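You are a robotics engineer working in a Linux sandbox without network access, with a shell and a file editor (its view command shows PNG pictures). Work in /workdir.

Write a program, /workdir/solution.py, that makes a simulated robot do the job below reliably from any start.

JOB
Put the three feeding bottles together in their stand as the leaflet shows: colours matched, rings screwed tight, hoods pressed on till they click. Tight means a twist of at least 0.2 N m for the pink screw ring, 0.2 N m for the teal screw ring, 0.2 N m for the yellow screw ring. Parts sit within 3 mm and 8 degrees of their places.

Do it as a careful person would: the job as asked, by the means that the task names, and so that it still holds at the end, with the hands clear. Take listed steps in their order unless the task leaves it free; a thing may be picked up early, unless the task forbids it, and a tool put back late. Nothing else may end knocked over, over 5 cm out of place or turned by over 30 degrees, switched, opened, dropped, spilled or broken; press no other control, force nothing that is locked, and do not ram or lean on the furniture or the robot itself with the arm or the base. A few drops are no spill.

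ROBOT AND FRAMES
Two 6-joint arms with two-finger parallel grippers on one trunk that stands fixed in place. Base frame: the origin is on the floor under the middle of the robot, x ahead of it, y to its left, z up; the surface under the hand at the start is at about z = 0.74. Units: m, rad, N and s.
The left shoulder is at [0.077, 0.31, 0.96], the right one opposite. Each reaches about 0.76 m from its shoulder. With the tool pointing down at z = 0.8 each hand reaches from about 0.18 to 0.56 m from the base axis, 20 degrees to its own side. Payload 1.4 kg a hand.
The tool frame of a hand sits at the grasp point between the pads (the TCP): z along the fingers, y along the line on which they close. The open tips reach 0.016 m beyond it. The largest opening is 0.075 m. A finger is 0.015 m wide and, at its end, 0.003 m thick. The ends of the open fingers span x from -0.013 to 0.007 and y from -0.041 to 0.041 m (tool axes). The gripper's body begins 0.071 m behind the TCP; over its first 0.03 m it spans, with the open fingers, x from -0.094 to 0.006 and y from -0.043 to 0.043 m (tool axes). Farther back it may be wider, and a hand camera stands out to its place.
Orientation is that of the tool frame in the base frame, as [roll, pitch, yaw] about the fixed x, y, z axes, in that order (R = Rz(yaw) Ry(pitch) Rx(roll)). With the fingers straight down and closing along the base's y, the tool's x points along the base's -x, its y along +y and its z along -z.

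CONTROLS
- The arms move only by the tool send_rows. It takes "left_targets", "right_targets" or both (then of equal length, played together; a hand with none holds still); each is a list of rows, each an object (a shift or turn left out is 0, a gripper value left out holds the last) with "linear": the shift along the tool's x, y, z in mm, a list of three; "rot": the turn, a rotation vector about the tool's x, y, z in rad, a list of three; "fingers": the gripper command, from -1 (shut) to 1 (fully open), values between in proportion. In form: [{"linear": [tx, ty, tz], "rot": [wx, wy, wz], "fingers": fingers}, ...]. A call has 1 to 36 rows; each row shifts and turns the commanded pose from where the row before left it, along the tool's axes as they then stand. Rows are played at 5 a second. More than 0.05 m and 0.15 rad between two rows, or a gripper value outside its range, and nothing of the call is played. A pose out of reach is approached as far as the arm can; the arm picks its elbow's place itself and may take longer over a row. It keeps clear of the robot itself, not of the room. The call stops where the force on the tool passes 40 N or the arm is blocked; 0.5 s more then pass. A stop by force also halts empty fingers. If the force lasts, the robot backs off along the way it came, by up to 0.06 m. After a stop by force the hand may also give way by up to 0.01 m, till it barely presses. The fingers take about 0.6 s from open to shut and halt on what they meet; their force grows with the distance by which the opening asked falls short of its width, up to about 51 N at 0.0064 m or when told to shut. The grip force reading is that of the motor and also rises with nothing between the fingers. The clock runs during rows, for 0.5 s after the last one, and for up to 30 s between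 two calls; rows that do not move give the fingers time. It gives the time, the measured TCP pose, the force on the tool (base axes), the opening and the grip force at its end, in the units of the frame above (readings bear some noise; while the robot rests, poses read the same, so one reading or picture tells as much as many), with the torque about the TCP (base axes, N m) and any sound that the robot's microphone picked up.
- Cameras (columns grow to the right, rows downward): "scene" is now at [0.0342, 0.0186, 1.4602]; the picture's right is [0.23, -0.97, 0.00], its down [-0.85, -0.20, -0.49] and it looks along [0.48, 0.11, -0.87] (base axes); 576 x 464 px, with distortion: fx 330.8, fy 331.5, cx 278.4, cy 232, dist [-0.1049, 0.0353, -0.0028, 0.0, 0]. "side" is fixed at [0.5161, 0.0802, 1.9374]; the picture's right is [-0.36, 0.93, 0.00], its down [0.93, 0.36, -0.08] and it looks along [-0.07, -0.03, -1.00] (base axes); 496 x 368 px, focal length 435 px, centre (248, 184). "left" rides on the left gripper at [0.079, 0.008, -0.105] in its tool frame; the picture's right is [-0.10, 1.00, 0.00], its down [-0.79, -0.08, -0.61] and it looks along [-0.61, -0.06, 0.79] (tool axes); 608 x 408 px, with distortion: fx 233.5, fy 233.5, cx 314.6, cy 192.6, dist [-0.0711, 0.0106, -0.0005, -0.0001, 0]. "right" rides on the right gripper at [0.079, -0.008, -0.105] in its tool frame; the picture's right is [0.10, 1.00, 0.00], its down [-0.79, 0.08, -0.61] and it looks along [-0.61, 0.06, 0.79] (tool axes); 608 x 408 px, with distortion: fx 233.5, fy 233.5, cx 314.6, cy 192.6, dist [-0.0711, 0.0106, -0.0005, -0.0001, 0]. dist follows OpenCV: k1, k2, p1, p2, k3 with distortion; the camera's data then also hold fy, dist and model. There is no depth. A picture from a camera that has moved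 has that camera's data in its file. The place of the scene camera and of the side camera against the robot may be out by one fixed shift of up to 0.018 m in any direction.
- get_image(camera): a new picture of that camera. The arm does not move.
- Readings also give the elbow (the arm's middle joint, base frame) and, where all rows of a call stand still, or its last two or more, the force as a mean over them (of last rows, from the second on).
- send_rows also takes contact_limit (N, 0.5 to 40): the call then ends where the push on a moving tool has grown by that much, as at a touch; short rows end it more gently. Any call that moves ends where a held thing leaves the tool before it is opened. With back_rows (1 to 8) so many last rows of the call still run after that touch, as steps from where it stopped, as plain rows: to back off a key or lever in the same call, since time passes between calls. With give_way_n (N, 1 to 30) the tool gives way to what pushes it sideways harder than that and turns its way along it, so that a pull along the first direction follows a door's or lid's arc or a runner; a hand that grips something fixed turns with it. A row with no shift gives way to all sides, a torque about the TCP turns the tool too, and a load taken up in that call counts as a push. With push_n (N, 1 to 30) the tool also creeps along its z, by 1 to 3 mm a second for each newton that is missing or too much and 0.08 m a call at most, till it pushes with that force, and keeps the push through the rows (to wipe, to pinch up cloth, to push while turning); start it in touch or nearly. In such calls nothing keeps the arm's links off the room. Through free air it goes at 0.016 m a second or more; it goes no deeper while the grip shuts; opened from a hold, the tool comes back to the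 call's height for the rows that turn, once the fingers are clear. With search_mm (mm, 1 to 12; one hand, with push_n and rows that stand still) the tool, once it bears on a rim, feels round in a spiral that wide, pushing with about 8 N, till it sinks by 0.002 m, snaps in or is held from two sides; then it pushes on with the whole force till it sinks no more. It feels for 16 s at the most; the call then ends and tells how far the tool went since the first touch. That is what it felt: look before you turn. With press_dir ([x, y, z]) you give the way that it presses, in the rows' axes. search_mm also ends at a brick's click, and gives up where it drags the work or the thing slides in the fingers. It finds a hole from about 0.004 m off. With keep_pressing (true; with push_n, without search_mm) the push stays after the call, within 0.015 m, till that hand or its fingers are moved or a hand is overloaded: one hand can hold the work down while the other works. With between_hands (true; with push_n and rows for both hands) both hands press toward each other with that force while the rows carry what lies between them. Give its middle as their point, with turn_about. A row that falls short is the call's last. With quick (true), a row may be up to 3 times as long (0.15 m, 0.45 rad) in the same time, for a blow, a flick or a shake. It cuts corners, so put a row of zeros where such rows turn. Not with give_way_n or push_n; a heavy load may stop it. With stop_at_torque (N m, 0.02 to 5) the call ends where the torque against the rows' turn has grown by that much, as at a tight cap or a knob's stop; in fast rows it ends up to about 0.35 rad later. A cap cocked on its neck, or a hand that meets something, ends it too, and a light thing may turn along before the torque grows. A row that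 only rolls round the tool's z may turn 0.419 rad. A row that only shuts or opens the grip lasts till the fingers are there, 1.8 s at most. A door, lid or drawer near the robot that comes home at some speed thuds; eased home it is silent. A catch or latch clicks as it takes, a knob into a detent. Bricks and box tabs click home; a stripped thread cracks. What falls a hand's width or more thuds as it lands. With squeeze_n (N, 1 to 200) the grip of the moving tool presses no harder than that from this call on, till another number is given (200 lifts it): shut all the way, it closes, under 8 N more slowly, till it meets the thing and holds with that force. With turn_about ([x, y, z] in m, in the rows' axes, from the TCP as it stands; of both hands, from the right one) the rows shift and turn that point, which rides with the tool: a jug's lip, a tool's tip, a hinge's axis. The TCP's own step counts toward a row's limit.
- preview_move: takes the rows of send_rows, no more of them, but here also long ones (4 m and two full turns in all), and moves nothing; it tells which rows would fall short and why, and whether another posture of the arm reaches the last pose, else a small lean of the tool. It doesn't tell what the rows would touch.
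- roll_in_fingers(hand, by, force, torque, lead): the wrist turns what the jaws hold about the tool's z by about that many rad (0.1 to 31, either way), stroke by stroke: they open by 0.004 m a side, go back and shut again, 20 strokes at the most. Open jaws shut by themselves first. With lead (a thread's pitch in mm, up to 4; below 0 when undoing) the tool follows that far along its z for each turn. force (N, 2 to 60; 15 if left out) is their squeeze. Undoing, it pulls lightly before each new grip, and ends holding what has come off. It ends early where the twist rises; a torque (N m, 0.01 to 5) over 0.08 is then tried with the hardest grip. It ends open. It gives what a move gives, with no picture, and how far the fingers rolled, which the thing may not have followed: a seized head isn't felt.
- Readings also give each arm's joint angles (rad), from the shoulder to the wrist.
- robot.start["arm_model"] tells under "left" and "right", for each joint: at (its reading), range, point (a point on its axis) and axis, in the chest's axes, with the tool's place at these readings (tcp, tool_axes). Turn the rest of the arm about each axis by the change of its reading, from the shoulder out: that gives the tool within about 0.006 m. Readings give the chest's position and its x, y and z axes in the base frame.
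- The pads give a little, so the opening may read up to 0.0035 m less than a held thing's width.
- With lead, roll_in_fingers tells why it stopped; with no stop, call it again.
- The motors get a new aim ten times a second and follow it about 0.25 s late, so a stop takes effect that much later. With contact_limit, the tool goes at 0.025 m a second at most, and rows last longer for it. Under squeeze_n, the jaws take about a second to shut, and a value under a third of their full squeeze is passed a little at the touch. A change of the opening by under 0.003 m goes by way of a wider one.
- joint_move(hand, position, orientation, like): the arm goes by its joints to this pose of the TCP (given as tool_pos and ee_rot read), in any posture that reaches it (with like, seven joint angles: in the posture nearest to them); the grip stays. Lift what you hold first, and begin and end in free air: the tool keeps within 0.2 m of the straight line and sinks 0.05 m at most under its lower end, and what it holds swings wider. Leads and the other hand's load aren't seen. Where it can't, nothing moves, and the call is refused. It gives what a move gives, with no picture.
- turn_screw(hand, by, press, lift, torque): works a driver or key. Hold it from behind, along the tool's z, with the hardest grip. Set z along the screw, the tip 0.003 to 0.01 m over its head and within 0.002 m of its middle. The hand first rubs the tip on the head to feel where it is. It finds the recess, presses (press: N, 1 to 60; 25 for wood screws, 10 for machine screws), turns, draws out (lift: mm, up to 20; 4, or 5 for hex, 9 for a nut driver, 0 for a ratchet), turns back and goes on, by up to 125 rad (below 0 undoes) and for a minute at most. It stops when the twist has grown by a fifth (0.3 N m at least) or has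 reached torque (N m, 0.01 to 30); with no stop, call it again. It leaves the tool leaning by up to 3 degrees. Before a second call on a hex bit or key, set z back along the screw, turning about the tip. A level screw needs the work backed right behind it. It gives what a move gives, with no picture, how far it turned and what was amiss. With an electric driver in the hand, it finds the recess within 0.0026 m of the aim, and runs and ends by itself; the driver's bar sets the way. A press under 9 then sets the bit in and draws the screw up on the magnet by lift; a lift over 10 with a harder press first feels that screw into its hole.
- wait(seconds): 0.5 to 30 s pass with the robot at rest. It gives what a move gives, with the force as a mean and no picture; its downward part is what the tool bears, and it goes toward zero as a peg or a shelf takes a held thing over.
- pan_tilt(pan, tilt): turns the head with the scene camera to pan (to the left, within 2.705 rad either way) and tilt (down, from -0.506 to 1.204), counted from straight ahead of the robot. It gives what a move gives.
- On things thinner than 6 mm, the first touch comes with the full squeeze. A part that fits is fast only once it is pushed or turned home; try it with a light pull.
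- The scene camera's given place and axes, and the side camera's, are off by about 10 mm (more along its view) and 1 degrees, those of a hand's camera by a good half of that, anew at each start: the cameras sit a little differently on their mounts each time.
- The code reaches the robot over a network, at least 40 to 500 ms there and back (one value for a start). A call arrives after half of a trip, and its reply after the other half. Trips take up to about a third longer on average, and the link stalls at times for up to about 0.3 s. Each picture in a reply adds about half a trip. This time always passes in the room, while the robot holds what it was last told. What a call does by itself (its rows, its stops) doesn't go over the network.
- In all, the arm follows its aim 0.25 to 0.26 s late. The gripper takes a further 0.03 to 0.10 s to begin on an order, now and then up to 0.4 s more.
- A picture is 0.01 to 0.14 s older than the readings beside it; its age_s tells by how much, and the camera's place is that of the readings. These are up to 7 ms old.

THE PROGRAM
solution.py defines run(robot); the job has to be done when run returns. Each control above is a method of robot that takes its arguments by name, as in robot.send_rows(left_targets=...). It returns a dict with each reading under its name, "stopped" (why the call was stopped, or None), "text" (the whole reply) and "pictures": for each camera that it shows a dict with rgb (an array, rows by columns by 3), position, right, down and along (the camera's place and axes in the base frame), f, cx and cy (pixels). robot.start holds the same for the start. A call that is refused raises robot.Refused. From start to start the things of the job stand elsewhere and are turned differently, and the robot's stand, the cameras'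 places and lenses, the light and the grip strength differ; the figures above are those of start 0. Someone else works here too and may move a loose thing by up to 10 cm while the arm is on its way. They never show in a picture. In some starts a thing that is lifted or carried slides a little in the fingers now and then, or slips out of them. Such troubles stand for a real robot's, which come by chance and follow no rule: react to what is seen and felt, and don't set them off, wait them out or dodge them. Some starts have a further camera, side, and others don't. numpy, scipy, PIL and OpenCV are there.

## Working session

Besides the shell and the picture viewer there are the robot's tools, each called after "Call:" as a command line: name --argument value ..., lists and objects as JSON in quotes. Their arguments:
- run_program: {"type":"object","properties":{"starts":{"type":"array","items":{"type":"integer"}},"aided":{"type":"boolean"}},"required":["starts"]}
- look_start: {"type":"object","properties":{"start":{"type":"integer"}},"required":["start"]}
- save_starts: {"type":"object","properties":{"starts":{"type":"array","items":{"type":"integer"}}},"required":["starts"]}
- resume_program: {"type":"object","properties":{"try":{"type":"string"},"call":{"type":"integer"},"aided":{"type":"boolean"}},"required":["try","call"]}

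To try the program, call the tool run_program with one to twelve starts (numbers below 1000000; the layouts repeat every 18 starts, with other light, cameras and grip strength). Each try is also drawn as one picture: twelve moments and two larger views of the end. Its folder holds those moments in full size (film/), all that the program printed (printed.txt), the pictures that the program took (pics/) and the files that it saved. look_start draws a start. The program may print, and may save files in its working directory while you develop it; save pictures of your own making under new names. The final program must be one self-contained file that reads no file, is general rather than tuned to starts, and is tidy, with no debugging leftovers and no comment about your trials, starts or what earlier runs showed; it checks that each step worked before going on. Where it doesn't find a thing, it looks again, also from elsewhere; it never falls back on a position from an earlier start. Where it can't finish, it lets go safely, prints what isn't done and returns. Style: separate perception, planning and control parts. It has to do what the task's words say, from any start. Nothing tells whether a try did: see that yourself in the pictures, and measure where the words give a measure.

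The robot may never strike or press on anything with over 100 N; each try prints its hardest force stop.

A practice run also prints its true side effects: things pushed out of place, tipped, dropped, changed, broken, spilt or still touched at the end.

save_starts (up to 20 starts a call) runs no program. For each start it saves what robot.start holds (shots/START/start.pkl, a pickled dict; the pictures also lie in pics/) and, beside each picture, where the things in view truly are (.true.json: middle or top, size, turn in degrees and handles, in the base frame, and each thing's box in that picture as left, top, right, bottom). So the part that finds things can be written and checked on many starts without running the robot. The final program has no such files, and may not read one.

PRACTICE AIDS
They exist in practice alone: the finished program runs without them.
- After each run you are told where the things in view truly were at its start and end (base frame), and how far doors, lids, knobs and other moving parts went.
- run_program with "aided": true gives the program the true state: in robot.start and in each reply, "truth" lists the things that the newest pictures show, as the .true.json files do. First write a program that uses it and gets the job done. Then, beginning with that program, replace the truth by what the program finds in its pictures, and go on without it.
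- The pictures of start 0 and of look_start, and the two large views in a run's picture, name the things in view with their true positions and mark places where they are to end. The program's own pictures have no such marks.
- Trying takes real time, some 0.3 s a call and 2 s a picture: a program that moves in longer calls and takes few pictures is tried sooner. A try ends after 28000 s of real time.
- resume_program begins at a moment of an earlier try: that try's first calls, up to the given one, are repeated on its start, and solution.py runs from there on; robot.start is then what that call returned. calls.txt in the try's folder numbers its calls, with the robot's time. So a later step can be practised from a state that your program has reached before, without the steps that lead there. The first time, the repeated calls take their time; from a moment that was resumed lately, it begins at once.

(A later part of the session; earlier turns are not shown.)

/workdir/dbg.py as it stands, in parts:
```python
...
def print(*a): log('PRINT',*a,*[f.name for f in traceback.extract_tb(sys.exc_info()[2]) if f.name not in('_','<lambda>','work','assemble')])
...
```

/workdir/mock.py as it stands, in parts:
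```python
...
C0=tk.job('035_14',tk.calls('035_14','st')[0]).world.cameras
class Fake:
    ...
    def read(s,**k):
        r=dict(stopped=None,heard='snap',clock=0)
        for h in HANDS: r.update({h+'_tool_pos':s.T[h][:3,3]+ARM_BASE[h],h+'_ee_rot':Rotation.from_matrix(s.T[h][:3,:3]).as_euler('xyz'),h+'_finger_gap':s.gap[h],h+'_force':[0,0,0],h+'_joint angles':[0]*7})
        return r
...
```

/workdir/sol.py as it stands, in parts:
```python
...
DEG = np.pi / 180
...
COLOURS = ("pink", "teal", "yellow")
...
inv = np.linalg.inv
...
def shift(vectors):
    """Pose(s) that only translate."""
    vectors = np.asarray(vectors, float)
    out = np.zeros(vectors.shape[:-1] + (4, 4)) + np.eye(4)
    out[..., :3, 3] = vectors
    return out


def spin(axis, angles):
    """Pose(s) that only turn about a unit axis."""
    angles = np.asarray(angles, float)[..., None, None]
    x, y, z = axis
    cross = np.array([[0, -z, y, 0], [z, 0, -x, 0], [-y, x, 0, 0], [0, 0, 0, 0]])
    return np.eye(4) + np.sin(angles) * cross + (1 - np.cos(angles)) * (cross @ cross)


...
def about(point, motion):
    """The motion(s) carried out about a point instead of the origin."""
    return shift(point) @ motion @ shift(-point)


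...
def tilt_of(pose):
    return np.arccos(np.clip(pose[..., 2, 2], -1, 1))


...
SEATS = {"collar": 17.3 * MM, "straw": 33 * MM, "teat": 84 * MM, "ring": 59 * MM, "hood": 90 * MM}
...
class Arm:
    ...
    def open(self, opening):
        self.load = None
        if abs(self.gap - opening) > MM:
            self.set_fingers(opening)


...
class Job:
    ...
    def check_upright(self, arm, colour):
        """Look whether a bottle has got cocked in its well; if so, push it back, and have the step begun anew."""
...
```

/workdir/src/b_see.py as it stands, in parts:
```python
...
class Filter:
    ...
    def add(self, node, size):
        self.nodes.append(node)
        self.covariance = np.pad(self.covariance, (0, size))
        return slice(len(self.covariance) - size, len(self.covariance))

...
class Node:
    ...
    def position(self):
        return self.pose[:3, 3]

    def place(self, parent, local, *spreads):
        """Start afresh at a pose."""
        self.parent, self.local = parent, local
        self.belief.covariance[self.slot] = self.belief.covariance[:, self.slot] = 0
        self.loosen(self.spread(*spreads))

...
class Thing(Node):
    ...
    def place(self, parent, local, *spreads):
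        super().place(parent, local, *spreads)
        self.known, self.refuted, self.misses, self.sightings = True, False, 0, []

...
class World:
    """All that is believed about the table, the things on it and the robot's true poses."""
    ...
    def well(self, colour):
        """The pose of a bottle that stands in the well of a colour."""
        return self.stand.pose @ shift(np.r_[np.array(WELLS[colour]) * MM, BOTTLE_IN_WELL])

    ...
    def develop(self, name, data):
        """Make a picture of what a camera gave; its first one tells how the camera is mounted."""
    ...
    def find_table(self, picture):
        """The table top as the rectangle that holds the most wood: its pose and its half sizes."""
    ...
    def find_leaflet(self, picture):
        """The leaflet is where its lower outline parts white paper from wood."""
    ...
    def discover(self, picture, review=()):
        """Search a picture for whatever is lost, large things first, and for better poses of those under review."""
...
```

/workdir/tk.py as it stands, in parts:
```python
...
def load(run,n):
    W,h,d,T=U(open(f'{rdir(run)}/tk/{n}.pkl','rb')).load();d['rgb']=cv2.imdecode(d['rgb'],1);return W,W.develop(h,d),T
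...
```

```bash
cd /workdir && cat src/e_job.py; cat t75.py; cat t80.py; cat mock.py | head -80
```

```text
# ======================================================================================
# The job
# ======================================================================================

# how hard a bottle is pressed down, in N: while all of it is turned, along the free thread, and at the thread's end
LIGHT_PRESS, EASY_PRESS, FIRM_PRESS = 1, 16, 27
# where a part is lowered, try after try: toward the shoulder, since a hand that meets a rim slides outward, and across
ASIDES = np.array([(0.3, 0, 0), (0.9, 0, 0), (0.4, 0.7, 0), (0.4, -0.7, 0), (-0.5, 0, 0), (1.4, 0, 0)])
TASKS = STEPS + ("handles",)


class Job:
    TRIES = 8

    def __init__(self, robot):
        self.world = World()
        self.link = Link(robot, self.world)
        self.planner = Planner(self.world)
        self.arms = {hand: Arm(self.link, hand) for hand in HANDS}
        self.bottles = {part.colour: part for part in self.world.parts if part.kind == "bottle"}
        self.done = set()
        self.turned = dict.fromkeys(COLOURS, 0.0)
        self.hemmed_in = set()
        self.catches = Counter()

    # ---- moving

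    def go(self, arm, joints):
        other = self.arms[HANDS[arm.hand == "left"]]
        if joints is not PARKED[arm.hand]:
            self.park(other)
        if not np.isfinite(joints).all():
            raise Trouble(f"out of the {arm.hand} arm's reach")
        arm.travel(self.planner.path(arm.hand, joints, arm.gap, arm.load))

    def park(self, arm):
        if norm(arm.tool.joints - PARKED[arm.hand]) > 0.2:
            self.go(arm, PARKED[arm.hand])

    # ---- looking

    def look(self, camera, review=()):
        """Take a picture and bring the world up to date; gives the things seen."""
        picture = self.link.picture(camera)
        return self.world.track(picture) | self.world.discover(picture, review)

    def look_at(self, arm, thing, near=None, used=()):
        points = carry(thing.pose, thing.shape.points)
        points = points[points[:, 2] > points[:, 2].max() - 0.05]
        subject = [thing] + self.world.parts_at(thing.pose) * (thing.kind != "collar")
        self.go(arm, self.planner.view(arm.hand, points[:: len(points) // 15], arm.gap, arm.load, near, subject,
                                       0.17 + 0.03 * len(used), used))

    def inspect(self, arm, thing, near=None):
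        """Look at a thing from close by, and from elsewhere if it is not seen; tells whether it was."""
        used = []
        for _ in range(3):
            self.look_at(arm, thing, near, used)
            before = thing.pose
            if thing in self.look(arm.hand, [thing]):
                if norm(thing.position - before[:3, 3]) < 0.012:
                    return True
            used.append(self.world.cameras[arm.hand].position)
        return False

    def views(self, arm, parts):
        """Pictures of parts from three sides, each with all else that it shows."""
        used, views = [], []
        for _ in range(3):
            self.look_at(arm, parts[0], used=used)
            picture = self.link.picture(arm.hand)
            self.world.track(picture, leave_out=parts)
            self.world.discover(picture, parts)
            views.append(Sighting(picture, self.world.backdrop(picture, parts), inv(picture.camera.pose)))
            used.append(picture.camera.position)
        return views

    def overview(self):
        """Look at the whole table with the head's camera."""
        for arm in self.arms.values():
            self.park(arm)
        return self.look("scene")

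    def sweep(self, arm, spots, until=lambda: False):
        """Look down at spots of the table from high up."""
        for spot in spots:
            if until():
                break
            points = spot + revolve([(0.05, 0.03), (0.11, 0.03)], np.arange(8) * np.pi / 4)
            try:
                self.go(arm, self.planner.view(arm.hand, points, arm.gap, subject=self.world.things, distance=0.33))
            except Trouble as trouble:
                print(f"Looking round: {trouble}")
            self.look(arm.hand, [part for part in self.world.parts if part.kind in ("straw", "collar")])

    def tour(self, until=lambda: False):
        """Look at every region of the table with the hands' cameras."""
        table, half = self.world.table
        for hand, side in (("right", -1), ("left", 1)):
            spots = np.array([(-0.7, 0.05), (-0.2, 0.05), (-0.1, 0.4), (-0.1, 0.7), (-0.65, 0.75), (-0.65, 0.45)])
            self.sweep(self.arms[hand], carry(table, np.c_[spots * half * (1, side), np.zeros(len(spots))]), until)

    def survey(self):
        """Raise the arms out of the way, learn how the cameras sit, and find everything."""
        world = self.world
        for arm in self.arms.values():
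            arm.synchronise()
            arm.travel(densify(np.array([arm.tool.joints, PARKED[arm.hand]]), 0.025))
        self.link.call("pan_tilt", pan=0.2, tilt=1.0)
        scene = self.link.picture("scene")
        world.find_table(scene)
        world.find_leaflet(scene)
        world.discover(scene)
        for arm, opening in product(self.arms.values(), (0.038, 0.056, 0.075)):
            arm.open(opening)
            world.measure(self.link.picture(arm.hand), world.grippers[arm.hand])
        self.tour()
        world.find_table(scene)
        world.find_leaflet(scene)
        self.tour(lambda: all(thing.times_seen > 1 for thing in world.things if thing is not world.leaflet))

    def find(self, things):
        """Look everywhere for things that are lost."""
        def all_found():
            return not any(thing.lost for thing in things)

        for thing in things:
            thing.may_have_fallen |= thing.lost
        self.overview()
        self.tour(all_found)

    # ---- taking and setting down

    def nearer_arm(self, thing):
        return self.arms[min(HANDS, key=lambda hand: norm(thing.position - ARM_BASE[hand]))]

    def holder(self, part):
        return next((arm for arm in self.arms.values() if arm.load is part), None)

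    def route(self, part, colour):
        when = "early" if part in self.hemmed_in else "now"
        return Route(self.planner, part, self.world.seat(part.kind, colour), when)

    def pick(self, part, colour):
        """Take a part with whichever hand serves best; gives that arm."""
        if part.may_have_fallen and part.kind in STAGES and not self.world.parts_at(part.pose):
            self.world.find_rest(part, self.views(self.nearer_arm(part), [part]))
        pick = self.route(part, colour).best_pick()
        for _ in range(3):
            arm = self.arms.get(pick.hand) or self.nearer_arm(part)
            part.loosen(part.spread((2, 2, 0), (0, 0, 2)))
            if not self.inspect(arm, part, None if pick.hand is None else part.pose @ pick.grasp):
                part.misses += 2
                raise Trouble(f"the {part} is not where it was")
            pick = self.route(part, colour).best_pick(arm.hand)
            if pick.hand == arm.hand:
                break
        else:
            raise Trouble(f"no way to take the {part}")
        arm.open(pick.site.opening * MM)
        before, target = part.pose, part.pose @ pick.grasp
        part.tried_grasps.append(target)
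        over_top = np.clip(carry(before, part.shape.points)[:, 2].max() - target[2, 3] + 0.022, 0.025, 0.055)
        hovers = arm.tool.solve(backed_off(target, np.linspace(over_top, 0.025, 5)[:, None]))
        self.go(arm, hovers[np.argmax(np.isfinite(posture_cost(hovers - arm.tool.offset)))])
        self.look(arm.hand)
        if norm(part.position - before[:3, 3]) > 5 * MM or part.refuted and len(part.tried_grasps) < 4:
            raise Trouble(f"the {part} has moved")
        self.close_on(arm, part, pick)
        arm.back_off(ENTRIES[part.kind].clear if self.world.parts_at(before) else 0.03)
        self.look(arm.hand)
        return arm

    def close_on(self, arm, part, pick):
        target, site = part.pose @ pick.grasp, pick.site
        arm.settle(backed_off(target, 0.016), site.contact, tries=2)
        arm.settle(target, site.contact, tries=3)
        arm.grip(SQUEEZE[part.kind] * site.firmness)
        spread = (0.7, 0.4, 0.7), 3 if part.kind in ("collar", "straw") or tilt_of(part.pose) > 45 * DEG else 0.7
        if abs(arm.gap / MM + 1 - site.width) > max(5, 0.2 * site.width):
            hard_to_get = part.kind == "straw" and (arm.stretched or site.cost > 2)
            if not (hard_to_get and 3 * MM < arm.gap < 44 * MM):
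                arm.open(site.opening * MM)
                arm.back_off(0.04)
                part.loosen(part.spread((6, 6, 1), (1, 1, 12)))
                part.may_have_fallen, part.sightings = True, []
                raise Trouble(f"the fingers did not close well on the {part}")
            site, spread = site.makeshift(arm.gap), (3, 12)
        part.place(arm.tool, site.squared(part.kind, inv(arm.tool.pose) @ part.pose), *spread, site.contact)
        arm.load, arm.site = part, site

    def hover(self, arm, goal, height):
        """Carry the load to a height over its goal, and look at how it lies in the fingers."""
        self.go(arm, arm.tool.solve(shift(height * Z) @ goal @ inv(arm.load.local)))
        self.look(arm.hand)

    @staticmethod
    def carrying(arm, goal, height=0.0):
        """The tool pose that holds the load at a height over a goal."""
        return shift(height * Z) @ goal @ inv(arm.load.local)

    def let_go(self, arm):
        arm.load.tried_grasps = []
        arm.open(arm.site.opening * MM)
        arm.back_off(0.03, speed=6 * MM)

    def set_down(self, arm, goal):
        """Put the load on the table, which it meets early if it has slid down in the fingers."""
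        part = arm.load
        self.hover(arm, goal, 0.03)
        with suppress(HeldOff):
            arm.settle(self.carrying(arm, goal, 6 * MM), tries=2)
        arm.glide(self.carrying(arm, goal, -1 * MM), speed=2 * MM, learn=False)
        part.place(None, shift((part.position - goal[:3, 3]) * (1, 1, 0)) @ goal, (4, 4, 1), 4)
        self.let_go(arm)

    # ---- putting parts on

    def is_down(self, arm, goal):
        part = arm.load
        return part.position[2] - goal[2, 3] < ENTRIES[part.kind].good or part.kind == "hood" and self.link.heard_click

    def lower(self, arm, goal):
        """Lower the load straight into its seat; where it catches on a rim, lift it and try a little to each side."""
        part, entry = arm.load, ENTRIES[arm.load.kind]
        foot = carry(part.local, part.shape.points[:, 2].min() * Z)[0]
        inward = np.arctan2(*(ARM_BASE[arm.hand] - goal[:3, 3])[1::-1])
        for attempt, aside in enumerate(carry(spin(Z, inward), entry.aside * ASIDES)):
            if attempt:
                arm.glide(shift(8 * MM * Z) @ arm.tool.pose,
                          self.carrying(arm, shift(aside) @ goal, entry.touch + 6 * MM), learn=False)
            arm.settle(self.carrying(arm, shift(aside) @ goal, entry.touch), foot)
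            arm.glide(self.carrying(arm, shift(aside) @ goal, entry.aim), speed=2.5 * MM, learn=False)
            if self.is_down(arm, goal):
                return

    def slip_over(self, arm, goal):
        """Hook one side of a collar over the neck, draw it in against the neck, then level and lower it."""
        entry, underside = ENTRIES["collar"], 20 * MM * Z

        def hooked(side, degrees, aside, height):
            tipped = about(underside, spin(X, -side * degrees * DEG))
            return self.carrying(arm, goal @ shift(side * aside * MM * Y) @ tipped, entry.touch + height * MM)

        ways = np.array([[hooked(side, tip, 4, 9), hooked(side, tip, 4, 0),
                          hooked(side, tip, -2, 0), hooked(side, 0, -1, -5)]
                         for tip in (14, 8) for side in (-1, 1)])
        terrain = Terrain(self.world, self.world.parts_at(goal))
        costs = self.planner.costs(terrain, arm.hand, ways[:, 1], arm.gap, lift=0.017) + (0, 0, 8, 8)
        first, *rest = ways[np.argmin(costs)]
        arm.settle(first, arm.site.contact)
        arm.glide(*rest, self.carrying(arm, goal, entry.aim), speed=2.5 * MM, learn=False)

    def put_on(self, arm, colour, goal):
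        """Take the load into its seat, and feel by its height whether it got there."""
        part, entry = arm.load, ENTRIES[arm.load.kind]
        turn = inv(self.world.seat(part.kind, colour)) @ goal
        self.hover(arm, goal, entry.clear)
        moved, goal = goal[:3, 3], self.world.seat(part.kind, colour) @ turn
        if norm(goal[:3, 3] - moved) > 8 * MM:
            raise Trouble("the stand has moved")
        self.link.heard_click = False
        (self.slip_over if part.kind == "collar" else self.lower)(arm, goal)
        if not self.is_down(arm, goal):
            arm.glide(self.carrying(arm, goal, entry.clear), learn=False)
            self.doubt_stand(colour)
            self.catches[part] += 1
            if self.catches[part] % 2 == 0:
                arm.site = arm.site.makeshift(arm.gap)
            raise Trouble(f"the {part} did not go down into its seat")
        if part.kind == "hood":
            self.press_home(arm, goal)
            goal = shift((SEATS["hood"] - HOOD_ON_RING) * Z) @ goal
        self.attach(part, colour, goal)
        self.let_go(arm)

    def attach(self, part, colour, pose):
        """Take it that a part sits in its place, and moves with its bottle from now on."""
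        parent = self.world.stand if part.kind == "bottle" else self.bottles[colour]
        part.place(parent, inv(parent.pose) @ pose, 0.6, (0.3, 0.3, 6))
        part.may_have_fallen = False
        self.doubt_stand(colour)

    def doubt_stand(self, colour):
        """Work on a bottle may shift it in its well, and the stand on the table."""
        stand, bottle = self.world.stand, self.bottles[colour]
        stand.loosen(stand.spread((0.7, 0.7, 0), (0, 0, 0.3)))
        if bottle.parent is stand:
            bottle.loosen(bottle.spread((0.6, 0.6, 0), 0))

    def press_home(self, arm, goal):
        """Press a hood down, harder and harder, till it clicks or the push is far more than a click takes."""
        pose, force = self.carrying(arm, goal, -3 * MM), 0
        for wanted in np.minimum((7, 10, 14, 19), press_limit(arm.tool.joints[None])[0]):
            arm.push([pose] * 4, np.linspace(force, wanted, 4)[:, None] * PRESS, goal[:3, 3])
            force = wanted
            if self.link.heard_click:
                break
        arm.push([pose] * 4, np.linspace(force, 1, 4)[:, None] * PRESS, goal[:3, 3])

    def check_seated(self, arm, part, colour):
        """Look whether a part sits straight and fully down; if it does not, its step is to be done again."""
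        used, askew = [], []
        while len(used) < 4 and len(askew) < 2:
            self.look_at(arm, part, arm.tool.pose if len(used) < 2 else None, used)
            picture = self.link.picture(arm.hand)
            self.world.track(picture, leave_out=[part])
< truncated lines 308-441 >
...turn(ring.colour, 2), 0
        for _ in range(30):
            left = THREAD_TURN - self.turned[colour]
            firm = left < 50 * DEG or hard_strokes > 0
            angle = np.clip(left + 8 * DEG, 18 * DEG, 60 * DEG) if firm else left - 35 * DEG
            turned, tight = self.twist(ring, angle, FIRM_PRESS if firm else EASY_PRESS, 0.38 + 0.1 * hard_strokes)
            before, handles = handles, self.handle_turn(colour, 10)
            along = wrap(before - handles - 45 * DEG, np.pi) + 45 * DEG
            self.turned[colour] += turned - along
            sunk = THREAD_PITCH * min(self.turned[colour], THREAD_TURN) / (2 * np.pi)
            ring.place(ring.parent, shift((RING_ON_THREAD - sunk) * Z), 0.3, 0)
            hard_strokes = (hard_strokes + 1) * (tight or along > 4 * DEG + 0.05 * turned)
            if hard_strokes and self.turned[colour] > THREAD_TURN - (0, 2, 5, 60, 200)[hard_strokes - 1] * DEG:
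                return
            if hard_strokes > 4:
                break
        raise Trouble(f"the {ring} does not get tight")

    def make_click(self, hood):
        """Press a hood that has not clicked yet with the stronger arm, and ease it on with a slight turn."""
        for press in (14, 19, 24):
            if not self.link.heard_click:
                self.twist(hood, 4 * DEG, press)
        if not self.link.heard_click:
            raise Trouble(f"the {hood} does not click")

    def align_handles(self, grip, tolerance):
        """Turn a whole bottle, by its tight ring or its hood, until the handles are in line."""
        for _ in range(5):
            off = self.handle_turn(grip.colour, 5)
            if abs(off) < tolerance:
                return
            self.twist(grip, off, LIGHT_PRESS)
        raise Trouble(f"the {grip.colour} handles are not in line")

    # ---- the steps

    def assemble(self, part, colour):
        """Do one step on one bottle, from whatever state it is in."""
        seat = self.world.seat(part.kind, colour)
        fell_in = part.may_have_fallen and norm(part.position - seat[:3, 3]) < 5 * MM and tilt_of(part.pose) < 8 * DEG
        if fell_in and part.kind != "hood" and not self.holder(part):
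            self.attach(part, colour, shift(seat[:3, 3]) @ spin(Z, yaw_of(part.pose)))
            self.check_seated(self.nearer_arm(part), part, colour)
        for _ in range(4):
            if part.rides_on(self.world.stand):
                break
            arm = self.holder(part) or self.pick(part, colour)
            goal, final = self.route(part, colour).best_goal(arm.hand, arm.site)
            if final:
                self.aim(arm, colour, goal)
                goal, final = self.route(part, colour).best_goal(arm.hand, arm.site)
            if final:
                self.put_on(arm, colour, goal)
                if not (part.kind == "hood" and self.link.heard_click):
                    self.check_seated(arm, part, colour)
            else:
                self.set_down(arm, goal)
        if not part.rides_on(self.world.stand):
            raise Trouble(f"the {part} is still on the table")
        if part.kind == "ring":
            self.screw(part)
            self.align_handles(part, 3.5 * DEG)
        if part.kind == "hood":
            self.make_click(part)

    def aim(self, arm, colour, goal):
        """Look at the seat past the load, from close to where the arm will work."""
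        bottle, stand, used = self.bottles[colour], self.world.stand, []
        near = self.carrying(arm, goal, ENTRIES[arm.load.kind].clear)
        for _ in range(3):
            before = self.world.well(colour)[:3, 3]
            heights = [-0.039] if arm.load is bottle else [0.065, 0.045, 0]
            points = before + revolve([(0.03, height) for height in heights], np.arange(10) * np.pi / 5)
            subject, distance = self.world.parts_at(shift(before)), 0.17 + 0.03 * len(used)
            self.go(arm, self.planner.view(arm.hand, points, arm.gap, arm.load, near, subject, distance, used))
            seen = self.look(arm.hand) & {stand, *subject}
            if seen == {stand} and any(part.refuted for part in subject[1:]):
                self.check_upright(arm, colour)
            if seen and norm(self.world.well(colour)[:3, 3] - before) < 0.012:
                return
            used.append(self.world.cameras[arm.hand].position)
        stand.misses += 2
        raise Trouble("the stand is not where it was")

    def next_task(self, kind, colours, tries):
        """The part and the bottle to go on with; like parts are shared out so that they travel least."""
        for colour in colours:
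            for part in self.world.parts_at(self.world.well(colour)):
                if part.kind == kind:
                    return part, colour
        parts = [part for part in self.world.parts
                 if part.kind == kind and part.known and not part.rides_on(self.world.stand)]
        held = [part for part in parts if part.parent is not None]
        pairs = [(part, colour) for part in held or parts for colour in colours
                 if part.colour == colour or part.colour not in COLOURS]
        if not pairs:
            raise Trouble(f"no {kind} is to be seen")
        if held or len(pairs) == 1:
            return min(pairs, key=lambda pair: norm(pair[0].position - self.world.well(pair[1])[:3, 3]))
        costs = {pair: min(self.route(*pair).best_pick().cost, 99) for pair in pairs}
        count = min(len(parts), len(colours))
        plans = [list(zip(some, order))
                 for some in permutations(parts, count) for order in permutations(colours, count)]
        plan = min(plans, key=lambda plan: sum(costs.get(pair, 999) for pair in plan))
        return min(plan, key=lambda pair: costs.get(pair, 999) + 10 * tries[kind, pair[1]])

    def put_aside(self, arm):
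        """Set the load down wherever that is easiest."""
        self.set_down(arm, self.planner.nearest_rest(arm.hand, arm.load, arm.site.opening * MM))

    def bring_forward(self, part):
        """Move a part to a handier place if the standing bottles would later bar the way to it."""
        colour = part.colour if part.colour in COLOURS else "teal"
        later = Route(self.planner, part, self.world.seat(part.kind, colour), "later").best_pick().cost
        self.hemmed_in = {part}
        for _ in range(4 * (later > 25 and self.route(part, colour).best_pick().cost < later - 12)):
            try:
                arm = self.holder(part) or self.pick(part, colour)
                self.set_down(arm, self.route(part, colour).best_goal(arm.hand, arm.site)[0])
                break
            except Trouble as trouble:
                print(f"Bringing the {part} forward: {trouble}")
        self.hemmed_in = set()

    def prepare(self, kind, colours):
        """Free the hands of other parts, and find what a step needs."""
        for arm in self.arms.values():
            if arm.load and (arm.load.kind != kind or arm.load.colour in set(COLOURS) - set(colours)):
                self.put_aside(arm)
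        kinds = ["stand"] if any(arm.load for arm in self.arms.values()) else ["stand", kind]
        needed = [thing for thing in self.world.things if thing.kind in kinds and thing.parent is None]
        if any(thing.misses > 1 or not thing.known for thing in needed):
            self.find(needed)

    def work(self):
        """Go on with the earliest step that is not done, until none is left or its bottle is given up."""
        self.survey()
        for part in self.world.parts:
            if part.known and part.kind != "bottle":
                self.bring_forward(part)
        tries = Counter()
        while todo := [(kind, colour) for kind in TASKS for colour in COLOURS
                       if (kind, colour) not in self.done and max(tries[task, colour] for task in TASKS) < self.TRIES]:
            kind, colour = todo[0]
            colours = [other for step, other in todo if step == kind]
            try:
                self.prepare(kind, colours)
                if kind == "handles":
                    self.align_handles(self.world.part("hood", colour), 5 * DEG)
                else:
                    part, colour = self.next_task(kind, colours, tries)
                    self.assemble(part, colour)
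                self.done.add((kind, colour))
                note = f", {self.turned[colour] / DEG:.0f} degrees down its thread" if kind == "ring" else ""
                print(f"The {kind} of the {colour} bottle: done{note}")
            except Trouble as trouble:
                print(f"The {kind} of the {colour} bottle: {trouble}")
                tries[kind, colour] += 1

    def finish(self):
        """Put down whatever is still held, take the hands away, and say what is left undone."""
        for arm in self.arms.values():
            try:
                if arm.load:
                    self.put_aside(arm)
                arm.open(WIDEST)
                self.park(arm)
            except Trouble as trouble:
                print(f"The {arm.hand} arm stays where it is: {trouble}")
        left = [f"{kind} of the {colour} bottle" for kind in TASKS for colour in COLOURS
                if (kind, colour) not in self.done]
        print("Not done: " + ", ".join(left) if left else "All three bottles are put together.")


def run(robot):
    job = Job(robot)
    try:
        job.work()
    except Trouble as trouble:
        print(trouble)
    finally:
        job.finish()
from tk import *
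import json,sys
R=[]
for d in sorted(glob.glob('runs/0[45]*_start*')):
    F=sorted(f for f in glob.glob(d+'/pics/0*_scene.png') if '/000_' not in f)
    if not F: continue
    f=F[0];D=json.load(open(f[:-3]+'json'));D['rgb']=cv2.imread(f)[...,::-1].copy();W=World();p=W.develop('scene',D);W.find_table(p)
    print(d[5:],np.round(np.array(p.camera.wood)*100),W.table[0][:2,3]*1000,W.table[1]*1000)
    if '155' in d: grid([D['rgb']],1,sc=1.2);cv2.imwrite('v/b.png',np.hstack([p.classes[c]*255 for c in('wood','white','grey')]))
from rp import *
import time
r=get('055_162');W=r.W;r.assemble(18)
for c in W.cameras.values(): c.table_colours=np.zeros((0,3))
def V(ns,c):
    ps=W.parts_at(W.well(c));o=[]
    for n in ns: p=r.pic(n,.07);W.track(p,leave_out=ps+W.parts_at(W.well('yellow')));o.append(Sighting(p,W.backdrop(p,ps),inv(p.camera.pose)))
    return o
for ns,c in(((852,854,857),'yellow'),((867,869,871),'yellow'),((880,882,884),'yellow'),((849,857,867),'teal'),((846,849),'pink')):
    t0=time.time();b=W.part('bottle',c);l=W.find_lean(b,V(ns,c));print(ns,c,None if l is None else (tilt_of(l)/DEG,np.arctan2(l[1,2],l[0,2])/DEG),'%.1fs'%(time.time()-t0))
b=W.part('bottle','yellow');pose=b.pose;up=Terrain(W);pt=W.part('hood','yellow').position;rim=np.r_[b.position[:2],.768]
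for az in range(-50,310,60):
    l=about(rim,spin(spin(Z,az*DEG)[:3,1],.35))@shift(.01*Z);b.place(W.stand,inv(W.stand.pose)@l@pose,3,3)
    try: h,f,e=Planner(W).nudge(up,pt,(carry(l,pt)[0]-pt)*(1,1,0));print(az,h,(f[:3,3]-pt)*1000,(e[:3,3]-pt)*1000,int(180-tilt_of(e)/DEG),Planner(W).clearance(up,h,W.tools[h].solve(e)[None],0)*1000)
    except Trouble as x: print(az,x)
# runs the job on an ideal kinematic robot without pictures: catches crashes and planning dead ends
import os,build,sol as S,time,sys,pickle
from dv import *
from sol import *
import tk
C0=tk.job('035_14',tk.calls('035_14','st')[0]).world.cameras
class Fake:
    class Refused(Exception): pass
    def __init__(s):
        s.T={h:link_frames(PARKED[h])[-1] for h in HANDS};s.gap={h:.075 for h in HANDS};s.start=s.read();s.n=0
    def read(s,**k):
        r=dict(stopped=None,heard='snap',clock=0)
        for h in HANDS: r.update({h+'_tool_pos':s.T[h][:3,3]+ARM_BASE[h],h+'_ee_rot':Rotation.from_matrix(s.T[h][:3,:3]).as_euler('xyz'),h+'_finger_gap':s.gap[h],h+'_force':[0,0,0],h+'_joint angles':[0]*7})
        return r
    def joint_move(s,**k): return s.read()
def send(a,C,fingers=None,**k):
    R=a.link.robot;C=np.array(C);assert np.isfinite(C).all();R.n+=1
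    over=np.maximum(C-JOINT_HIGH,JOINT_LOW-C).max()
    if over>0.004: out.append('clip%d'%(over*1000))
    a.command=np.clip(C[-1],JOINT_LOW,JOINT_HIGH);q=a.tool.reading
    for c in np.clip(C,JOINT_LOW,JOINT_HIGH): q=np.clip(q,c-Arm.LEADS[1],c-Arm.LEADS[0])
    R.T[a.hand]=link_frames(q)[-1]
    if fingers is not None: R.gap[a.hand]=(fingers+1)/2*.075 if fingers>-1 else R.w
    a.heard_click=True;a.link.call('joint_move')
    return 'torque' if 'stop_at_torque' in k and J.turned[R.c]>490*DEG else None
Arm.send=send;S.yielding0=yielding
o_push=Arm.push
Arm.push=lambda a,P,F,x,**k:o_push(a,P,0*np.array(F),x,**k)
def w(name,f):
    o=getattr(Job,name);setattr(Job,name,lambda s,*a,**k:(f(s,*a),o(s,*a,**k))[1])
w('close_on',lambda s,arm,p,k:(setattr(s.link.robot,'w',k.site.width*MM),out.append(arm.hand[0].upper()+('(%d)'%SITES[p.kind].index(k.site) if k.site.cost>=2 else ''))))
w('grip_to_turn',lambda s,p,*a:(setattr(s.link.robot,'w',.056),setattr(s.link.robot,'c',p.colour)))
o_g=Job.grip_to_turn
def g(s,p,a,pr):
    r=o_g(s,p,a,pr);out.append('.' if pr!=FIRM_PRESS else 'N%d%s%d'%(r[2].press,'-+'[int(r[2].side@s.world.stand.pose[:3,1]>0)],r[2].angle/DEG));return r
Job.grip_to_turn=g
w('prepare',lambda s,k,c:out.append('|'+k[:2]+' ' if len(c)==3 else ' '))
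Job.survey=lambda s:None;Job.look=lambda s,*a:set(s.world.things);Link.picture=lambda s,c:s.world.cameras[c].picture
World.track=lambda s,*a,**k:set(s.things);World.seen_askew=lambda *a:(True,None);World.find_turn=lambda *a:True
S.print=lambda *a:out.append(' <%s> '%a[0])
o_p=Planner.path
def path(s,*a):
    try:
        q=o_p(s,*a);room=s.clearance(Terrain(s.world),a[0],q,a[2],load=a[3])
        if room.min()<min(room[0],room[-1],.012)-.002: out.append('[room %d %d %d]'%(room[0]*1000,room.min()*1000,room[-1]*1000))
        return q
    except Trouble: pickle.dump((s.world.tools[a[0]].joints,a[:3]),open('v/path.pkl','wb'));print('path',(s.world.tools[a[0]].joints/DEG).round(),(a[1]/DEG).round(),s.world.tools[a[0]].position,s.world.tools[a[0]].frames(a[1])[-1,:3,3],s.clearance(Terrain(s.world),a[0],np.array([s.world.tools[a[0]].joints,a[1]]),a[2],load=a[3]));raise
Planner.path=path
for s in map(int,sys.argv[1:]):
    W=pickle.load(open(f'v/W{s}.pkl','rb'));out=[];t0=time.time()
    for t in W.things: t.refuted=False;t.tried_grasps=[];t.may_have_fallen=False;t.misses=0;t.times_seen=3
    W.facings=dict.fromkeys(W.trays,np.zeros(3))
    for h in C0: W.cameras[h].picture=C0[h].picture
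    S.World=lambda:W;J=Job(Fake());S.World=World;J.planner.random=np.random.default_rng();J.TRIES=3
    for i,p in enumerate(W.parts[:3*STEPS.index(os.environ.get('FROM','bottle'))]):
        c=COLOURS[i%3];J.done.add((p.kind,c));p.place(*((W.stand,inv(W.stand.pose)@W.well(c)) if i<3 else (J.bottles[c],shift(SEATS[p.kind]*Z))),1,1);J.bring_forward=lambda p:0
    J.work();J.finish();print(s,'%.0fs'%(time.time()-t0),J.link.robot.n,''.join(out).replace('All three bottles are put together.','ok'))
```

```bash
cd /workdir && cat src/d_control.py; grep -n "def backdrop" -A22 src/b_see.py; grep -n "def find_rest" -A25 src/b_see.py; grep -n "def parts_at" -A10 src/b_see.py; grep -n "def discover" -A40 src/b_see.py
```

```text
# ======================================================================================
# Control
# ======================================================================================

class HeldOff(Trouble):
    """A hand does not get to its aim, most often because it rests on something."""


class Link:
    """The robot's controls; every reading is passed on to the world."""

    def __init__(self, robot, world):
        self.robot, self.world, self.readings = robot, world, robot.start
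        self.heard_click = False
        world.follow(robot.start)

    def call(self, control, **arguments):
        try:
            reply = getattr(self.robot, control)(**arguments)
        except self.robot.Refused as refusal:
            raise Trouble(f"{control} was refused: {refusal}") from None
        self.heard_click |= any(sound in str(reply.get("heard")) for sound in ("snap", "click"))
        if "left_tool_pos" in reply:
            self.readings = reply
            self.world.follow(reply)
        return reply

    def picture(self, camera):
        return self.world.develop(camera, self.call("get_image", camera=camera)["pictures"][camera])


class Arm:
    """One arm. Poses and joints are the true ones; the command leads them by what friction holds back."""

    ROWS_PER_CALL = 36
    # how far the commands usually lead the joints as they go backward and forward
    LEADS = np.array([[-4, -9, -15, -5, -8, -12], [4, 14, 2, 9, 8, 3]]) * 1e-3

    def __init__(self, link, hand):
        self.link, self.hand, self.tool = link, hand, link.world.tools[hand]
        self.command, self.command_known = self.tool.reading, False
        self.leads = self.LEADS
        self.load = self.site = None

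    @property
    def gap(self):
        return self.link.readings[self.hand + "_finger_gap"]

    @property
    def stretched(self):
        """With its elbow nearly straight, the arm comes to rest a little elsewhere after every row that moves."""
        return bool(self.tool.reading[2] - STRAIGHT_ELBOW < 0.72)

    @property
    def borne(self):
        """Whether the hand rests on something: the shoulder lags by more than friction explains."""
        return self.command[1] - self.tool.reading[1] > (0.036 if self.stretched else 0.028)

    def synchronise(self):
        """Set the robot's commanded pose to the measured one, so that it is known."""
        reading, readings = self.tool.reading, self.link.readings
        self.link.call("joint_move", hand=self.hand, position=readings[self.hand + "_tool_pos"],
                       orientation=readings[self.hand + "_ee_rot"], like=readings[self.hand + "_joint angles"])
        self.command, self.command_known = reading, True

    def send(self, commands, fingers=None, **options):
        """Play joint commands as rows; gives why the robot stopped, or None."""
        steps = [self.command]
        for command in np.clip(commands, JOINT_LOW, JOINT_HIGH):
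            move = delta_of(inv(link_frames(steps[-1])[-1]) @ link_frames(command)[-1])
            count = 2 + int(max(norm(move[:3]) / 0.044, norm(move[3:]) / 0.138))
            steps += list(np.linspace(steps[-1], command, count)[1:])
        poses = link_frames(np.array(steps))[:, -1]
        moves = [delta_of(move) for move in inv(poses[:-1]) @ poses[1:]]
        rows = [{"linear": (move[:3] / MM).round(4).tolist(), "rot": move[3:].round(7).tolist()} for move in moves]
        if fingers is not None:
            rows[-2]["fingers"] = fingers
        for first in range(0, len(rows), self.ROWS_PER_CALL):
            batch = rows[first:first + self.ROWS_PER_CALL]
            reply = self.link.call("send_rows", **{self.hand + "_targets": batch}, **options)
            self.command = self.tool.reading if reply["stopped"] else steps[first + len(batch)]
            self.command_known &= not reply["stopped"]
            self._check_load(reply["stopped"] or "")
            if reply["stopped"]:
                return reply["stopped"]
            if any("out of reach" in key for key in reply):
                self.synchronise()
                return f"the {self.hand} arm fell short"
        return None

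    def _check_load(self, stopped):
        """If the grip gave way, shut it anew: the load is either gone, or held too badly to be put on."""
        if self.load is None or self.gap > 0.3 * self.site.width * MM and "left the tool" not in stopped:
            return
        part, self.load = self.load, None
        self.grip(SQUEEZE[part.kind] * self.site.firmness)
        if self.gap < 2.5 * MM:
            part.lose()
            raise Trouble(f"the {part} slipped out of the fingers")
        self.load, self.site = part, self.site.makeshift(self.gap)
        part.loosen(part.spread(4, 12, np.zeros(3)))
        raise Trouble(f"the {part} slid in the fingers")

    def _commands(self, path):
        """Commands for a path of true joints, the readings that it should give, and each joint's last direction."""
        side, last, commands = np.zeros(6), self.tool.joints, []
        for joints in path:
            side, last = np.clip(side + (joints - last) / 0.0015, -1, 1), joints
            moved = abs(joints - self.tool.joints) > 0.004
            reading = self.tool.reading_for(joints, np.where(moved, side, self.tool.side))
            commands.append(reading + self.leads.mean(0) + side * np.ptp(self.leads, axis=0) / 2)
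        return np.array(commands), reading, side

    def follow(self, path, learn=True):
        """Go along true joints; in free air, learn from the miss how far each joint has to be led."""
        if not np.isfinite(path).all():
            raise Trouble(f"out of the {self.hand} arm's reach")
        commands, reading, side = self._commands(path)
        stopped = self.send(commands)
        if stopped:
            raise Trouble(stopped)
        if learn and not self.stretched and not self.borne:
            leads = self.leads + 0.6 * np.clip(reading - self.tool.reading, -0.008, 0.008) * (side == [[-1], [1]])
            self.leads = np.clip(leads, self.LEADS - 0.016, self.LEADS + 0.016)

    def travel(self, path):
        """Follow a long path at full speed, easing in and out."""
        poses = link_frames(path)[:, -1]
        moves = np.array([delta_of(move) for move in inv(poses[:-1]) @ poses[1:]])
        effort = np.max([norm(moves[:, :3]) / 0.035, norm(moves[:, 3:]) / 0.125,
                         abs(np.diff(path, axis=0)).max(1) / 0.125], 0)
        way = np.r_[0, np.cumsum(effort)]
        rows = np.arange(int(way[-1]) + 4)
        speeds = np.minimum(1, np.minimum((rows + 1) / 2.5, (rows[::-1] + 0.5) / 4))
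        self.follow(resample(path, way, way[-1] * np.cumsum(speeds) / speeds.sum()), learn=False)
        if not self.command_known or abs(self.command - self.tool.reading).max() > 0.028:
            self.synchronise()

    def glide(self, *poses, speed=4 * MM, learn=True):
        """Go slowly in straight lines through poses."""
        line, last = [], self.tool.pose
        for pose in poses:
            move = delta_of(inv(last) @ pose)
            count = 1 + int(max(norm(move[:3]), 0.1 * norm(move[3:])) / speed)
            line += [last @ small_move(move * (i + 1) / count) for i in range(count)]
            last = pose
        self.follow(self.tool.solve(np.array(line)), learn)

    def back_off(self, distance, speed=4 * MM):
        """Rise in the plane of the pads, as far as the arm reaches."""
        poses = backed_off(self.tool.pose, np.linspace(distance, 0, 12)[:, None])
        within_reach = self.tool.solve(poses)[:, 2] - self.tool.offset[2] > STRAIGHT_ELBOW + 0.2
        self.glide(poses[np.argmax(within_reach) if within_reach.any() else -1], speed=speed, learn=False)

    def settle(self, pose, point=np.zeros(3), tries=4):
        """Come down to a pose in free air, again and again until a point of the tool is closely there."""
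        allowance = np.zeros(3)
        for attempt, tolerance in enumerate([0.9] * (tries - 1) + [1.5, 2, 2, 2.5, 2.5, 3, 3, 3, 3]):
            aim = shift(allowance) @ pose
            self.glide(*[backed_off(aim, 8 * MM)] * (attempt > 0), aim)
            miss = (carry(self.tool.pose, point) - carry(pose, point))[0]
            if max(norm(miss[:2]), 0.6 * abs(miss[2])) < tolerance * MM:
                return
            if self.borne and attempt > 1:
                break
            if not self.borne and (attempt > 0 or self.stretched):
                allowance = np.clip(allowance - (0.5 if attempt < 3 else 0.3) * miss, -7 * MM, 7 * MM)
        raise HeldOff(f"the {self.hand} hand is held off its aim")

    def push(self, poses, wrenches, point, **options):
        """Go through poses while exerting forces and moments at a point; gives why the robot stopped, or None."""
        path = self.tool.solve(np.array(poses))
        if not np.isfinite(path).all():
            raise Trouble(f"out of the {self.hand} arm's reach")
        sides = np.clip(np.diff(path, axis=0, prepend=path[:1]) / 0.002, -1, 1)
        readings = np.array([self.tool.reading_for(joints) for joints in path])
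        lead = yielding(path, carry(inv(self.tool.parent.pose), point), np.array(wrenches))
        return self.send(readings + lead + self.leads.mean(0) + sides * np.ptp(self.leads, axis=0) / 2, **options)

    def set_fingers(self, opening, **options):
        """Move the fingers, with the command in the middle of the friction so that the arm stays put."""
        command = self.command if self.stretched else self.tool.reading + self.leads.mean(0)
        self.send([command] * 3, fingers=2 * min(opening / WIDEST, 1) - 1, **options)

    def grip(self, squeeze):
        self.set_fingers(0, squeeze_n=squeeze)

    def open(self, opening):
        self.load = None
        if abs(self.gap - opening) > MM:
            self.set_fingers(opening)


620:    def backdrop(self, picture, leave_out, near=None):
621-        """Patches of the known things; with near, only of those in about the same line of sight."""
622-        to_camera, patches = inv(picture.camera.pose), []
623-        for other in self.things + list(self.grippers.values()):
624-            if other.known and other not in leave_out:
625-                seen = to_camera @ other.pose
626-                if near is not None:
627-                    a, b = seen[:3, 3], (to_camera @ near.pose)[:3, 3]
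628-                    span = other.shape.radius / norm(a) + near.shape.radius / norm(b)
629-                    if norm(a / norm(a) - b / norm(b)) > span + 0.1:
630-                        continue
631-                patches += sketch(picture, other.shape, other.colour, seen)
632-        return patches
633-
634-    def fit(self, picture, thing, slack=0.0):
635-        """Fit a thing, with more doubt about its pose if slack is given; also gives how the filter's errors move it."""
636-        jacobian = adjoint(inv(thing.pose)) @ (thing.motion() - picture.camera.motion())
637-        prior = jacobian @ self.belief.covariance @ jacobian.T + slack
638-        roam = np.any(slack) and thing.parent is not None
639-        return Fit(picture, thing, self.backdrop(picture, [thing], thing), prior, roam), jacobian
640-
641-    def measure(self, picture, thing, slack=0.0, rival=None):
642-        """Fit a thing and take the fit in if it is good and beats its rival; gives the better of the two."""
917:    def find_rest(self, part, views):
918-        """Give a fallen part the tilt and turn that best explain several views; their poses are the base frame's."""
919-        def resting(tilt, yaw):
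920-            turn = spin(Z, yaw * DEG) @ spin(X, tilt * DEG)
921-            height = self.ground(part.position) - carry(turn, part.shape.points)[:, 2].min()
922-            return shift(np.r_[part.position[:2], height]) @ turn
923-
924-        def explained(pose):
925-            sketches = [sketch(view.picture, part.shape, part.colour, view.pose @ pose) for view in views]
926-            return sum(best_shift(view.picture, own, view.others, 14)[1] for view, own in zip(views, sketches) if own)
927-
928-        upright = resting(0, 0)
929-        toppled = max((resting(tilt, yaw) for tilt in (20, 90, 112, 138, 160, 177) for yaw in range(0, 360, 15)),
930-                      key=explained)
931-        stands = explained(upright) > 0.98 * explained(toppled)
932-        _, tilt_spread, height_spread = UPRIGHT if stands else (None, 5, 2)
933-        part.place(None, upright if stands else toppled, (5, 5, height_spread), tilt_spread)
934-        self.measure(views[-1].picture, part)
935-        part.sightings = [view._replace(pose=view.pose @ part.pose) for view in views]
936-
937-    def find_lean(self, bottle, views):
938-        """The motion by which a bottle has got cocked in its well, or None if the views do not clearly show one."""
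939-        family = [part for part in self.parts_at(bottle.pose) if part.colour == bottle.colour]
940-
941-        def explained(motion):
942-            sketches = [[patch for part in family for patch in
590:    def parts_at(self, pose):
591-        """The parts that have been put into the well below a pose."""
592-        return [part for part in self.parts
593-                if part.rides_on(self.stand) and norm((part.position - pose[:3, 3])[:2]) < 0.03]
594-
595-    def covered(self, thing):
596-        cover = {"straw": "teat", "teat": "hood", "ring": "hood"}.get(thing.kind)
597-        return thing.rides_on(self.stand) and any(part.kind == cover for part in self.parts_at(thing.pose))
598-
599-    def follow(self, readings):
600-        for hand in HANDS:
964:    def discover(self, picture, review=()):
965-        """Search a picture for whatever is lost, large things first, and for better poses of those under review."""
966-        found = set()
967-        for group in ([self.stand], self.trays, self.parts):
968-            wanted = [thing for thing in group if thing.parent is None and (thing.lost or thing in review)]
969-            if wanted:
970-                found |= self.search(self.over_table(picture), wanted)
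971-        return found
972-
973-
```

```bash
cd /workdir && for d in runs/055_start* runs/051_start*; do echo $d $(stat -c '%y' $d/printed.txt | cut -c12-19) $(ls -tr $d/pics/*.png | head -1 | xargs stat -c '%y' | cut -c12-19) $(ls -t $d/pics/*.png | head -1 | xargs stat -c '%y' | cut -c12-19) $(wc -l < $d/calls.txt); done; nproc
cat > t82.py <<'EOF'
import re,sys
src=open('mock.py').read().split("for s in map(int")[0]
exec(src)
s=0
W=pickle.load(open(f'v/W{s}.pkl','rb'));out=[];t0=time.time()
for t in W.things: t.refuted=False;t.tried_grasps=[];t.may_have_fallen=False;t.misses=0;t.times_seen=3
W.facings=dict.fromkeys(W.trays,np.zeros(3))
for h in C0: W.cameras[h].picture=C0[h].picture
S.World=lambda:W;J=Job(Fake());S.World=World
World.discover=lambda *a,**k:set()
for i,p in enumerate(W.parts):
    c=COLOURS[i%3];J.done.add((p.kind,c));p.place(*((W.stand,inv(W.stand.pose)@W.well(c)) if i<3 else (J.bottles[c],shift(SEATS[p.kind]*Z))),1,1)
J.link.robot.w=0
print(J.check_upright(J.arms['right'],'yellow'),time.time()-t0,out)
b=J.bottles['yellow'];rim=np.r_[b.position[:2],.768]
World.find_lean=lambda *a:about(rim,spin(spin(Z,70*DEG)[:3,1],.35))@shift(.01*Z)
try: J.check_upright(J.arms['right'],'yellow')
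except Trouble as x: print(x)
print(time.time()-t0,out,tilt_of(b.pose),J.link.robot.gap)
EOF
timeout 100 python3 t82.py
```

```text
runs/055_start154 08:45:36 00:00:00 00:00:00 781
runs/055_start155 08:12:59 00:00:00 00:00:00 354
runs/055_start156 08:47:35 00:00:00 00:00:00 937
runs/055_start157 08:48:28 00:00:00 00:00:00 923
runs/055_start158 08:47:55 00:00:00 00:00:00 867
runs/055_start159 08:43:36 00:00:00 00:00:00 824
runs/055_start160 08:50:35 00:00:00 00:00:00 995
runs/055_start161 08:43:56 00:00:00 00:00:00 862
runs/055_start162 08:50:05 00:00:00 00:00:00 956
runs/055_start163 08:43:35 00:00:00 00:00:00 835
runs/051_start126 05:31:09 00:00:00 00:00:00 823
runs/051_start127 05:34:13 00:00:00 00:00:00 864
runs/051_start128 05:38:40 00:00:00 00:00:00 841
runs/051_start129 05:27:36 00:00:00 00:00:00 811
runs/051_start130 05:30:56 00:00:00 00:00:00 792
runs/051_start131 05:28:34 00:00:00 00:00:00 734
runs/051_start132 05:27:21 00:00:00 00:00:00 758
runs/051_start133 05:47:14 00:00:00 00:00:00 1084
runs/051_start134 05:49:56 00:00:00 00:00:00 1048
runs/051_start135 05:43:01 00:00:00 00:00:00 1011
2Traceback (most recent call last):
  File "/workdir/t82.py", line 14, in <module>
    print(J.check_upright(J.arms['right'],'yellow'),time.time()-t0,out)
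          ~~~~~~~~~~~~~~~^^^^^^^^^^^^^^^^^^^^^^^^^^
  File "/workdir/sol.py", line 2387, in check_upright
    lean = self.world.find_lean(bottle, self.views(arm, parts))
                                        ~~~~~~~~~~^^^^^^^^^^^^
  File "/workdir/sol.py", line 2132, in views
    views.append(Sighting(picture, self.world.backdrop(picture, parts), inv(picture.camera.pose)))
                                   ~~~~~~~~~~~~~~~~~~~^^^^^^^^^^^^^^^^
  File "/workdir/sol.py", line 942, in backdrop
    to_camera, patches = inv(picture.camera.pose), []
                             ^^^^^^^^^^^^^^
AttributeError: 'Picture' object has no attribute 'camera'
```

```bash
cd /workdir && cat > t83.py <<'EOF'
from tk import *
import json,sys
for d in ['runs/055_start155','runs/055_start154']:
    F=sorted(f for f in glob.glob(d+'/pics/0*_scene.png') if '/000_' not in f)
    f=F[0];D=json.load(open(f[:-3]+'json'));D['rgb']=cv2.imread(f)[...,::-1].copy();W=World();p=W.develop('scene',D);W.find_table(p);W.find_leaflet(p)
    print(d[5:],np.round(np.array(p.camera.wood)*100),W.table[0][:2,3]*1000,W.table[1]*1000,len(W.discover(p)))
EOF
timeout 100 python3 t83.py
```

```text
Traceback (most recent call last):
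  File "/workdir/t83.py", line 6, in <module>
    print(d[5:],np.round(np.array(p.camera.wood)*100),W.table[0][:2,3]*1000,W.table[1]*1000,len(W.discover(p)))
                                                                                                ~~~~~~~~~~^^^
  File "/workdir/sol.py", line 1290, in discover
    found |= self.search(self.over_table(picture), wanted)
             ~~~~~~~~~~~^^^^^^^^^^^^^^^^^^^^^^^^^^^^^^^^^^
  File "/workdir/sol.py", line 1190, in search
    others = self.backdrop(picture, absent)
  File "/workdir/sol.py", line 951, in backdrop
    patches += sketch(picture, other.shape, other.colour, seen)
               ~~~~~~^^^^^^^^^^^^^^^^^^^^^^^^^^^^^^^^^^^^^^^^^^
  File "/workdir/sol.py", line 423, in sketch
    seen = carry(seen_pose, shape.points)
                            ^^^^^^^^^^^^
AttributeError: 'NoneType' object has no attribute 'points'
```

```bash
cd /workdir && grep -n "def follow" -A14 src/b_see.py; sed -i 's/^S.World=lambda:W;J=Job(Fake());S.World=World$/S.World=lambda:W;J=Job(Fake());S.World=World\nimport json,glob\ndef pic(s,c):\n    f=sorted(glob.glob("runs\/055_start154\/pics\/*_"+c+".png"))[-1];D=json.load(open(f[:-3]+"json"));D["rgb"]=cv2.imread(f)[...,::-1].copy();return s.world.develop(c,D)\nLink.picture=pic\nfor c in W.cameras.values(): c.table_colours=np.zeros((0,3))/' t82.py
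sed -i 's/W=World();p=/W=World();W.follow(pickle.load(open("shots\/0\/start.pkl","rb")));p=/; s/^import json,sys/import json,sys,pickle/' t83.py
(timeout 80 python3 t82.py &  timeout 80 python3 t83.py; wait)
```

```text
253:    def follow(self, reading):
254-        """Take a new joint reading; the drifting error fades with the way gone."""
255-        step = reading - self.reading
256-        kept = np.exp(-norm(step) / 1.5)
257-        drift = slice(self.slot.start + 6, self.slot.stop)
258-        self.belief.covariance[drift] *= kept
259-        self.belief.covariance[:, drift] *= kept
260-        self.belief.covariance[drift, drift] += (1 - kept**2) * np.diag(self.DRIFT_SPREAD**2)
261-        self.side = np.clip(self.side + step / 0.004, -1, 1)
262-        self.reading, self.drift = reading, self.drift * kept
263-        self.bend = self.SAG * gravity_torques(reading) - self.BACKLASH * self.side
264-        self.nudge(np.zeros(12))
265-
266-    def reading_for(self, joints, side=0):
267-        plain = joints - self.offset - self.drift
--
599:    def follow(self, readings):
600-        for hand in HANDS:
601-            joints = solve_joints(read_tool(readings, hand))
602-            if np.isfinite(joints).all():
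603-                self.tools[hand].follow(joints)
604-            self.grippers[hand].shape = gripper_shape(round(readings[hand + "_finger_gap"] / MM * 2) / 2)
605-
606-    def develop(self, name, data):
607-        """Make a picture of what a camera gave; its first one tells how the camera is mounted."""
608-        if name not in self.cameras:
609-            self.cameras[name] = Camera(self.belief)
610-            if name in HANDS:
611-                tool = self.tools[name]
612-                read = shift(ARM_BASE[name]) @ link_frames(tool.reading)[-1]
613-                self.cameras[name].place(tool, inv(read) @ stated_pose(data), 5, 0.7)
--
690:    def follow_stand(self, picture, fits):
691-        """Follow a laden stand by the parts in it, as shadows falsify its outline; tells whether its place is sure."""
692-        shown = [part for part in fits if part.rides_on(self.stand) and part.colour in COLOURS
693-                 and fits[part].in_view > 0.5]
694-
695-        def missed():
696-            return [part for part in shown if not fits[part].good]
697-
698-        def on_two_bottles(parts):
699-            return len({part.colour for part in parts}) > 1
700-
701-        if 2 * len(missed()) > len(shown) and on_two_bottles(missed()):
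702-            before = self.belief.covariance.copy()
703-            self.stand.loosen(self.stand.spread((10, 10, 0), (0, 0, 4)))
704-            found = [part for part in missed() if self.fit(picture, part)[0].good and fits[part].support < 0.35]
None 2.008892774581909 []
the yellow bottle was cocked in its well
2.6207802295684814 [] 0.006507587553517708 {'left': 0.075, 'right': 0.075}
055_start155 [  7.  18. 521.] [572.5 175. ] [387.5 655. ] 17
055_start154 [ 16.  29. 507.] [551.7 197.7] [375.  647.5] 19
```

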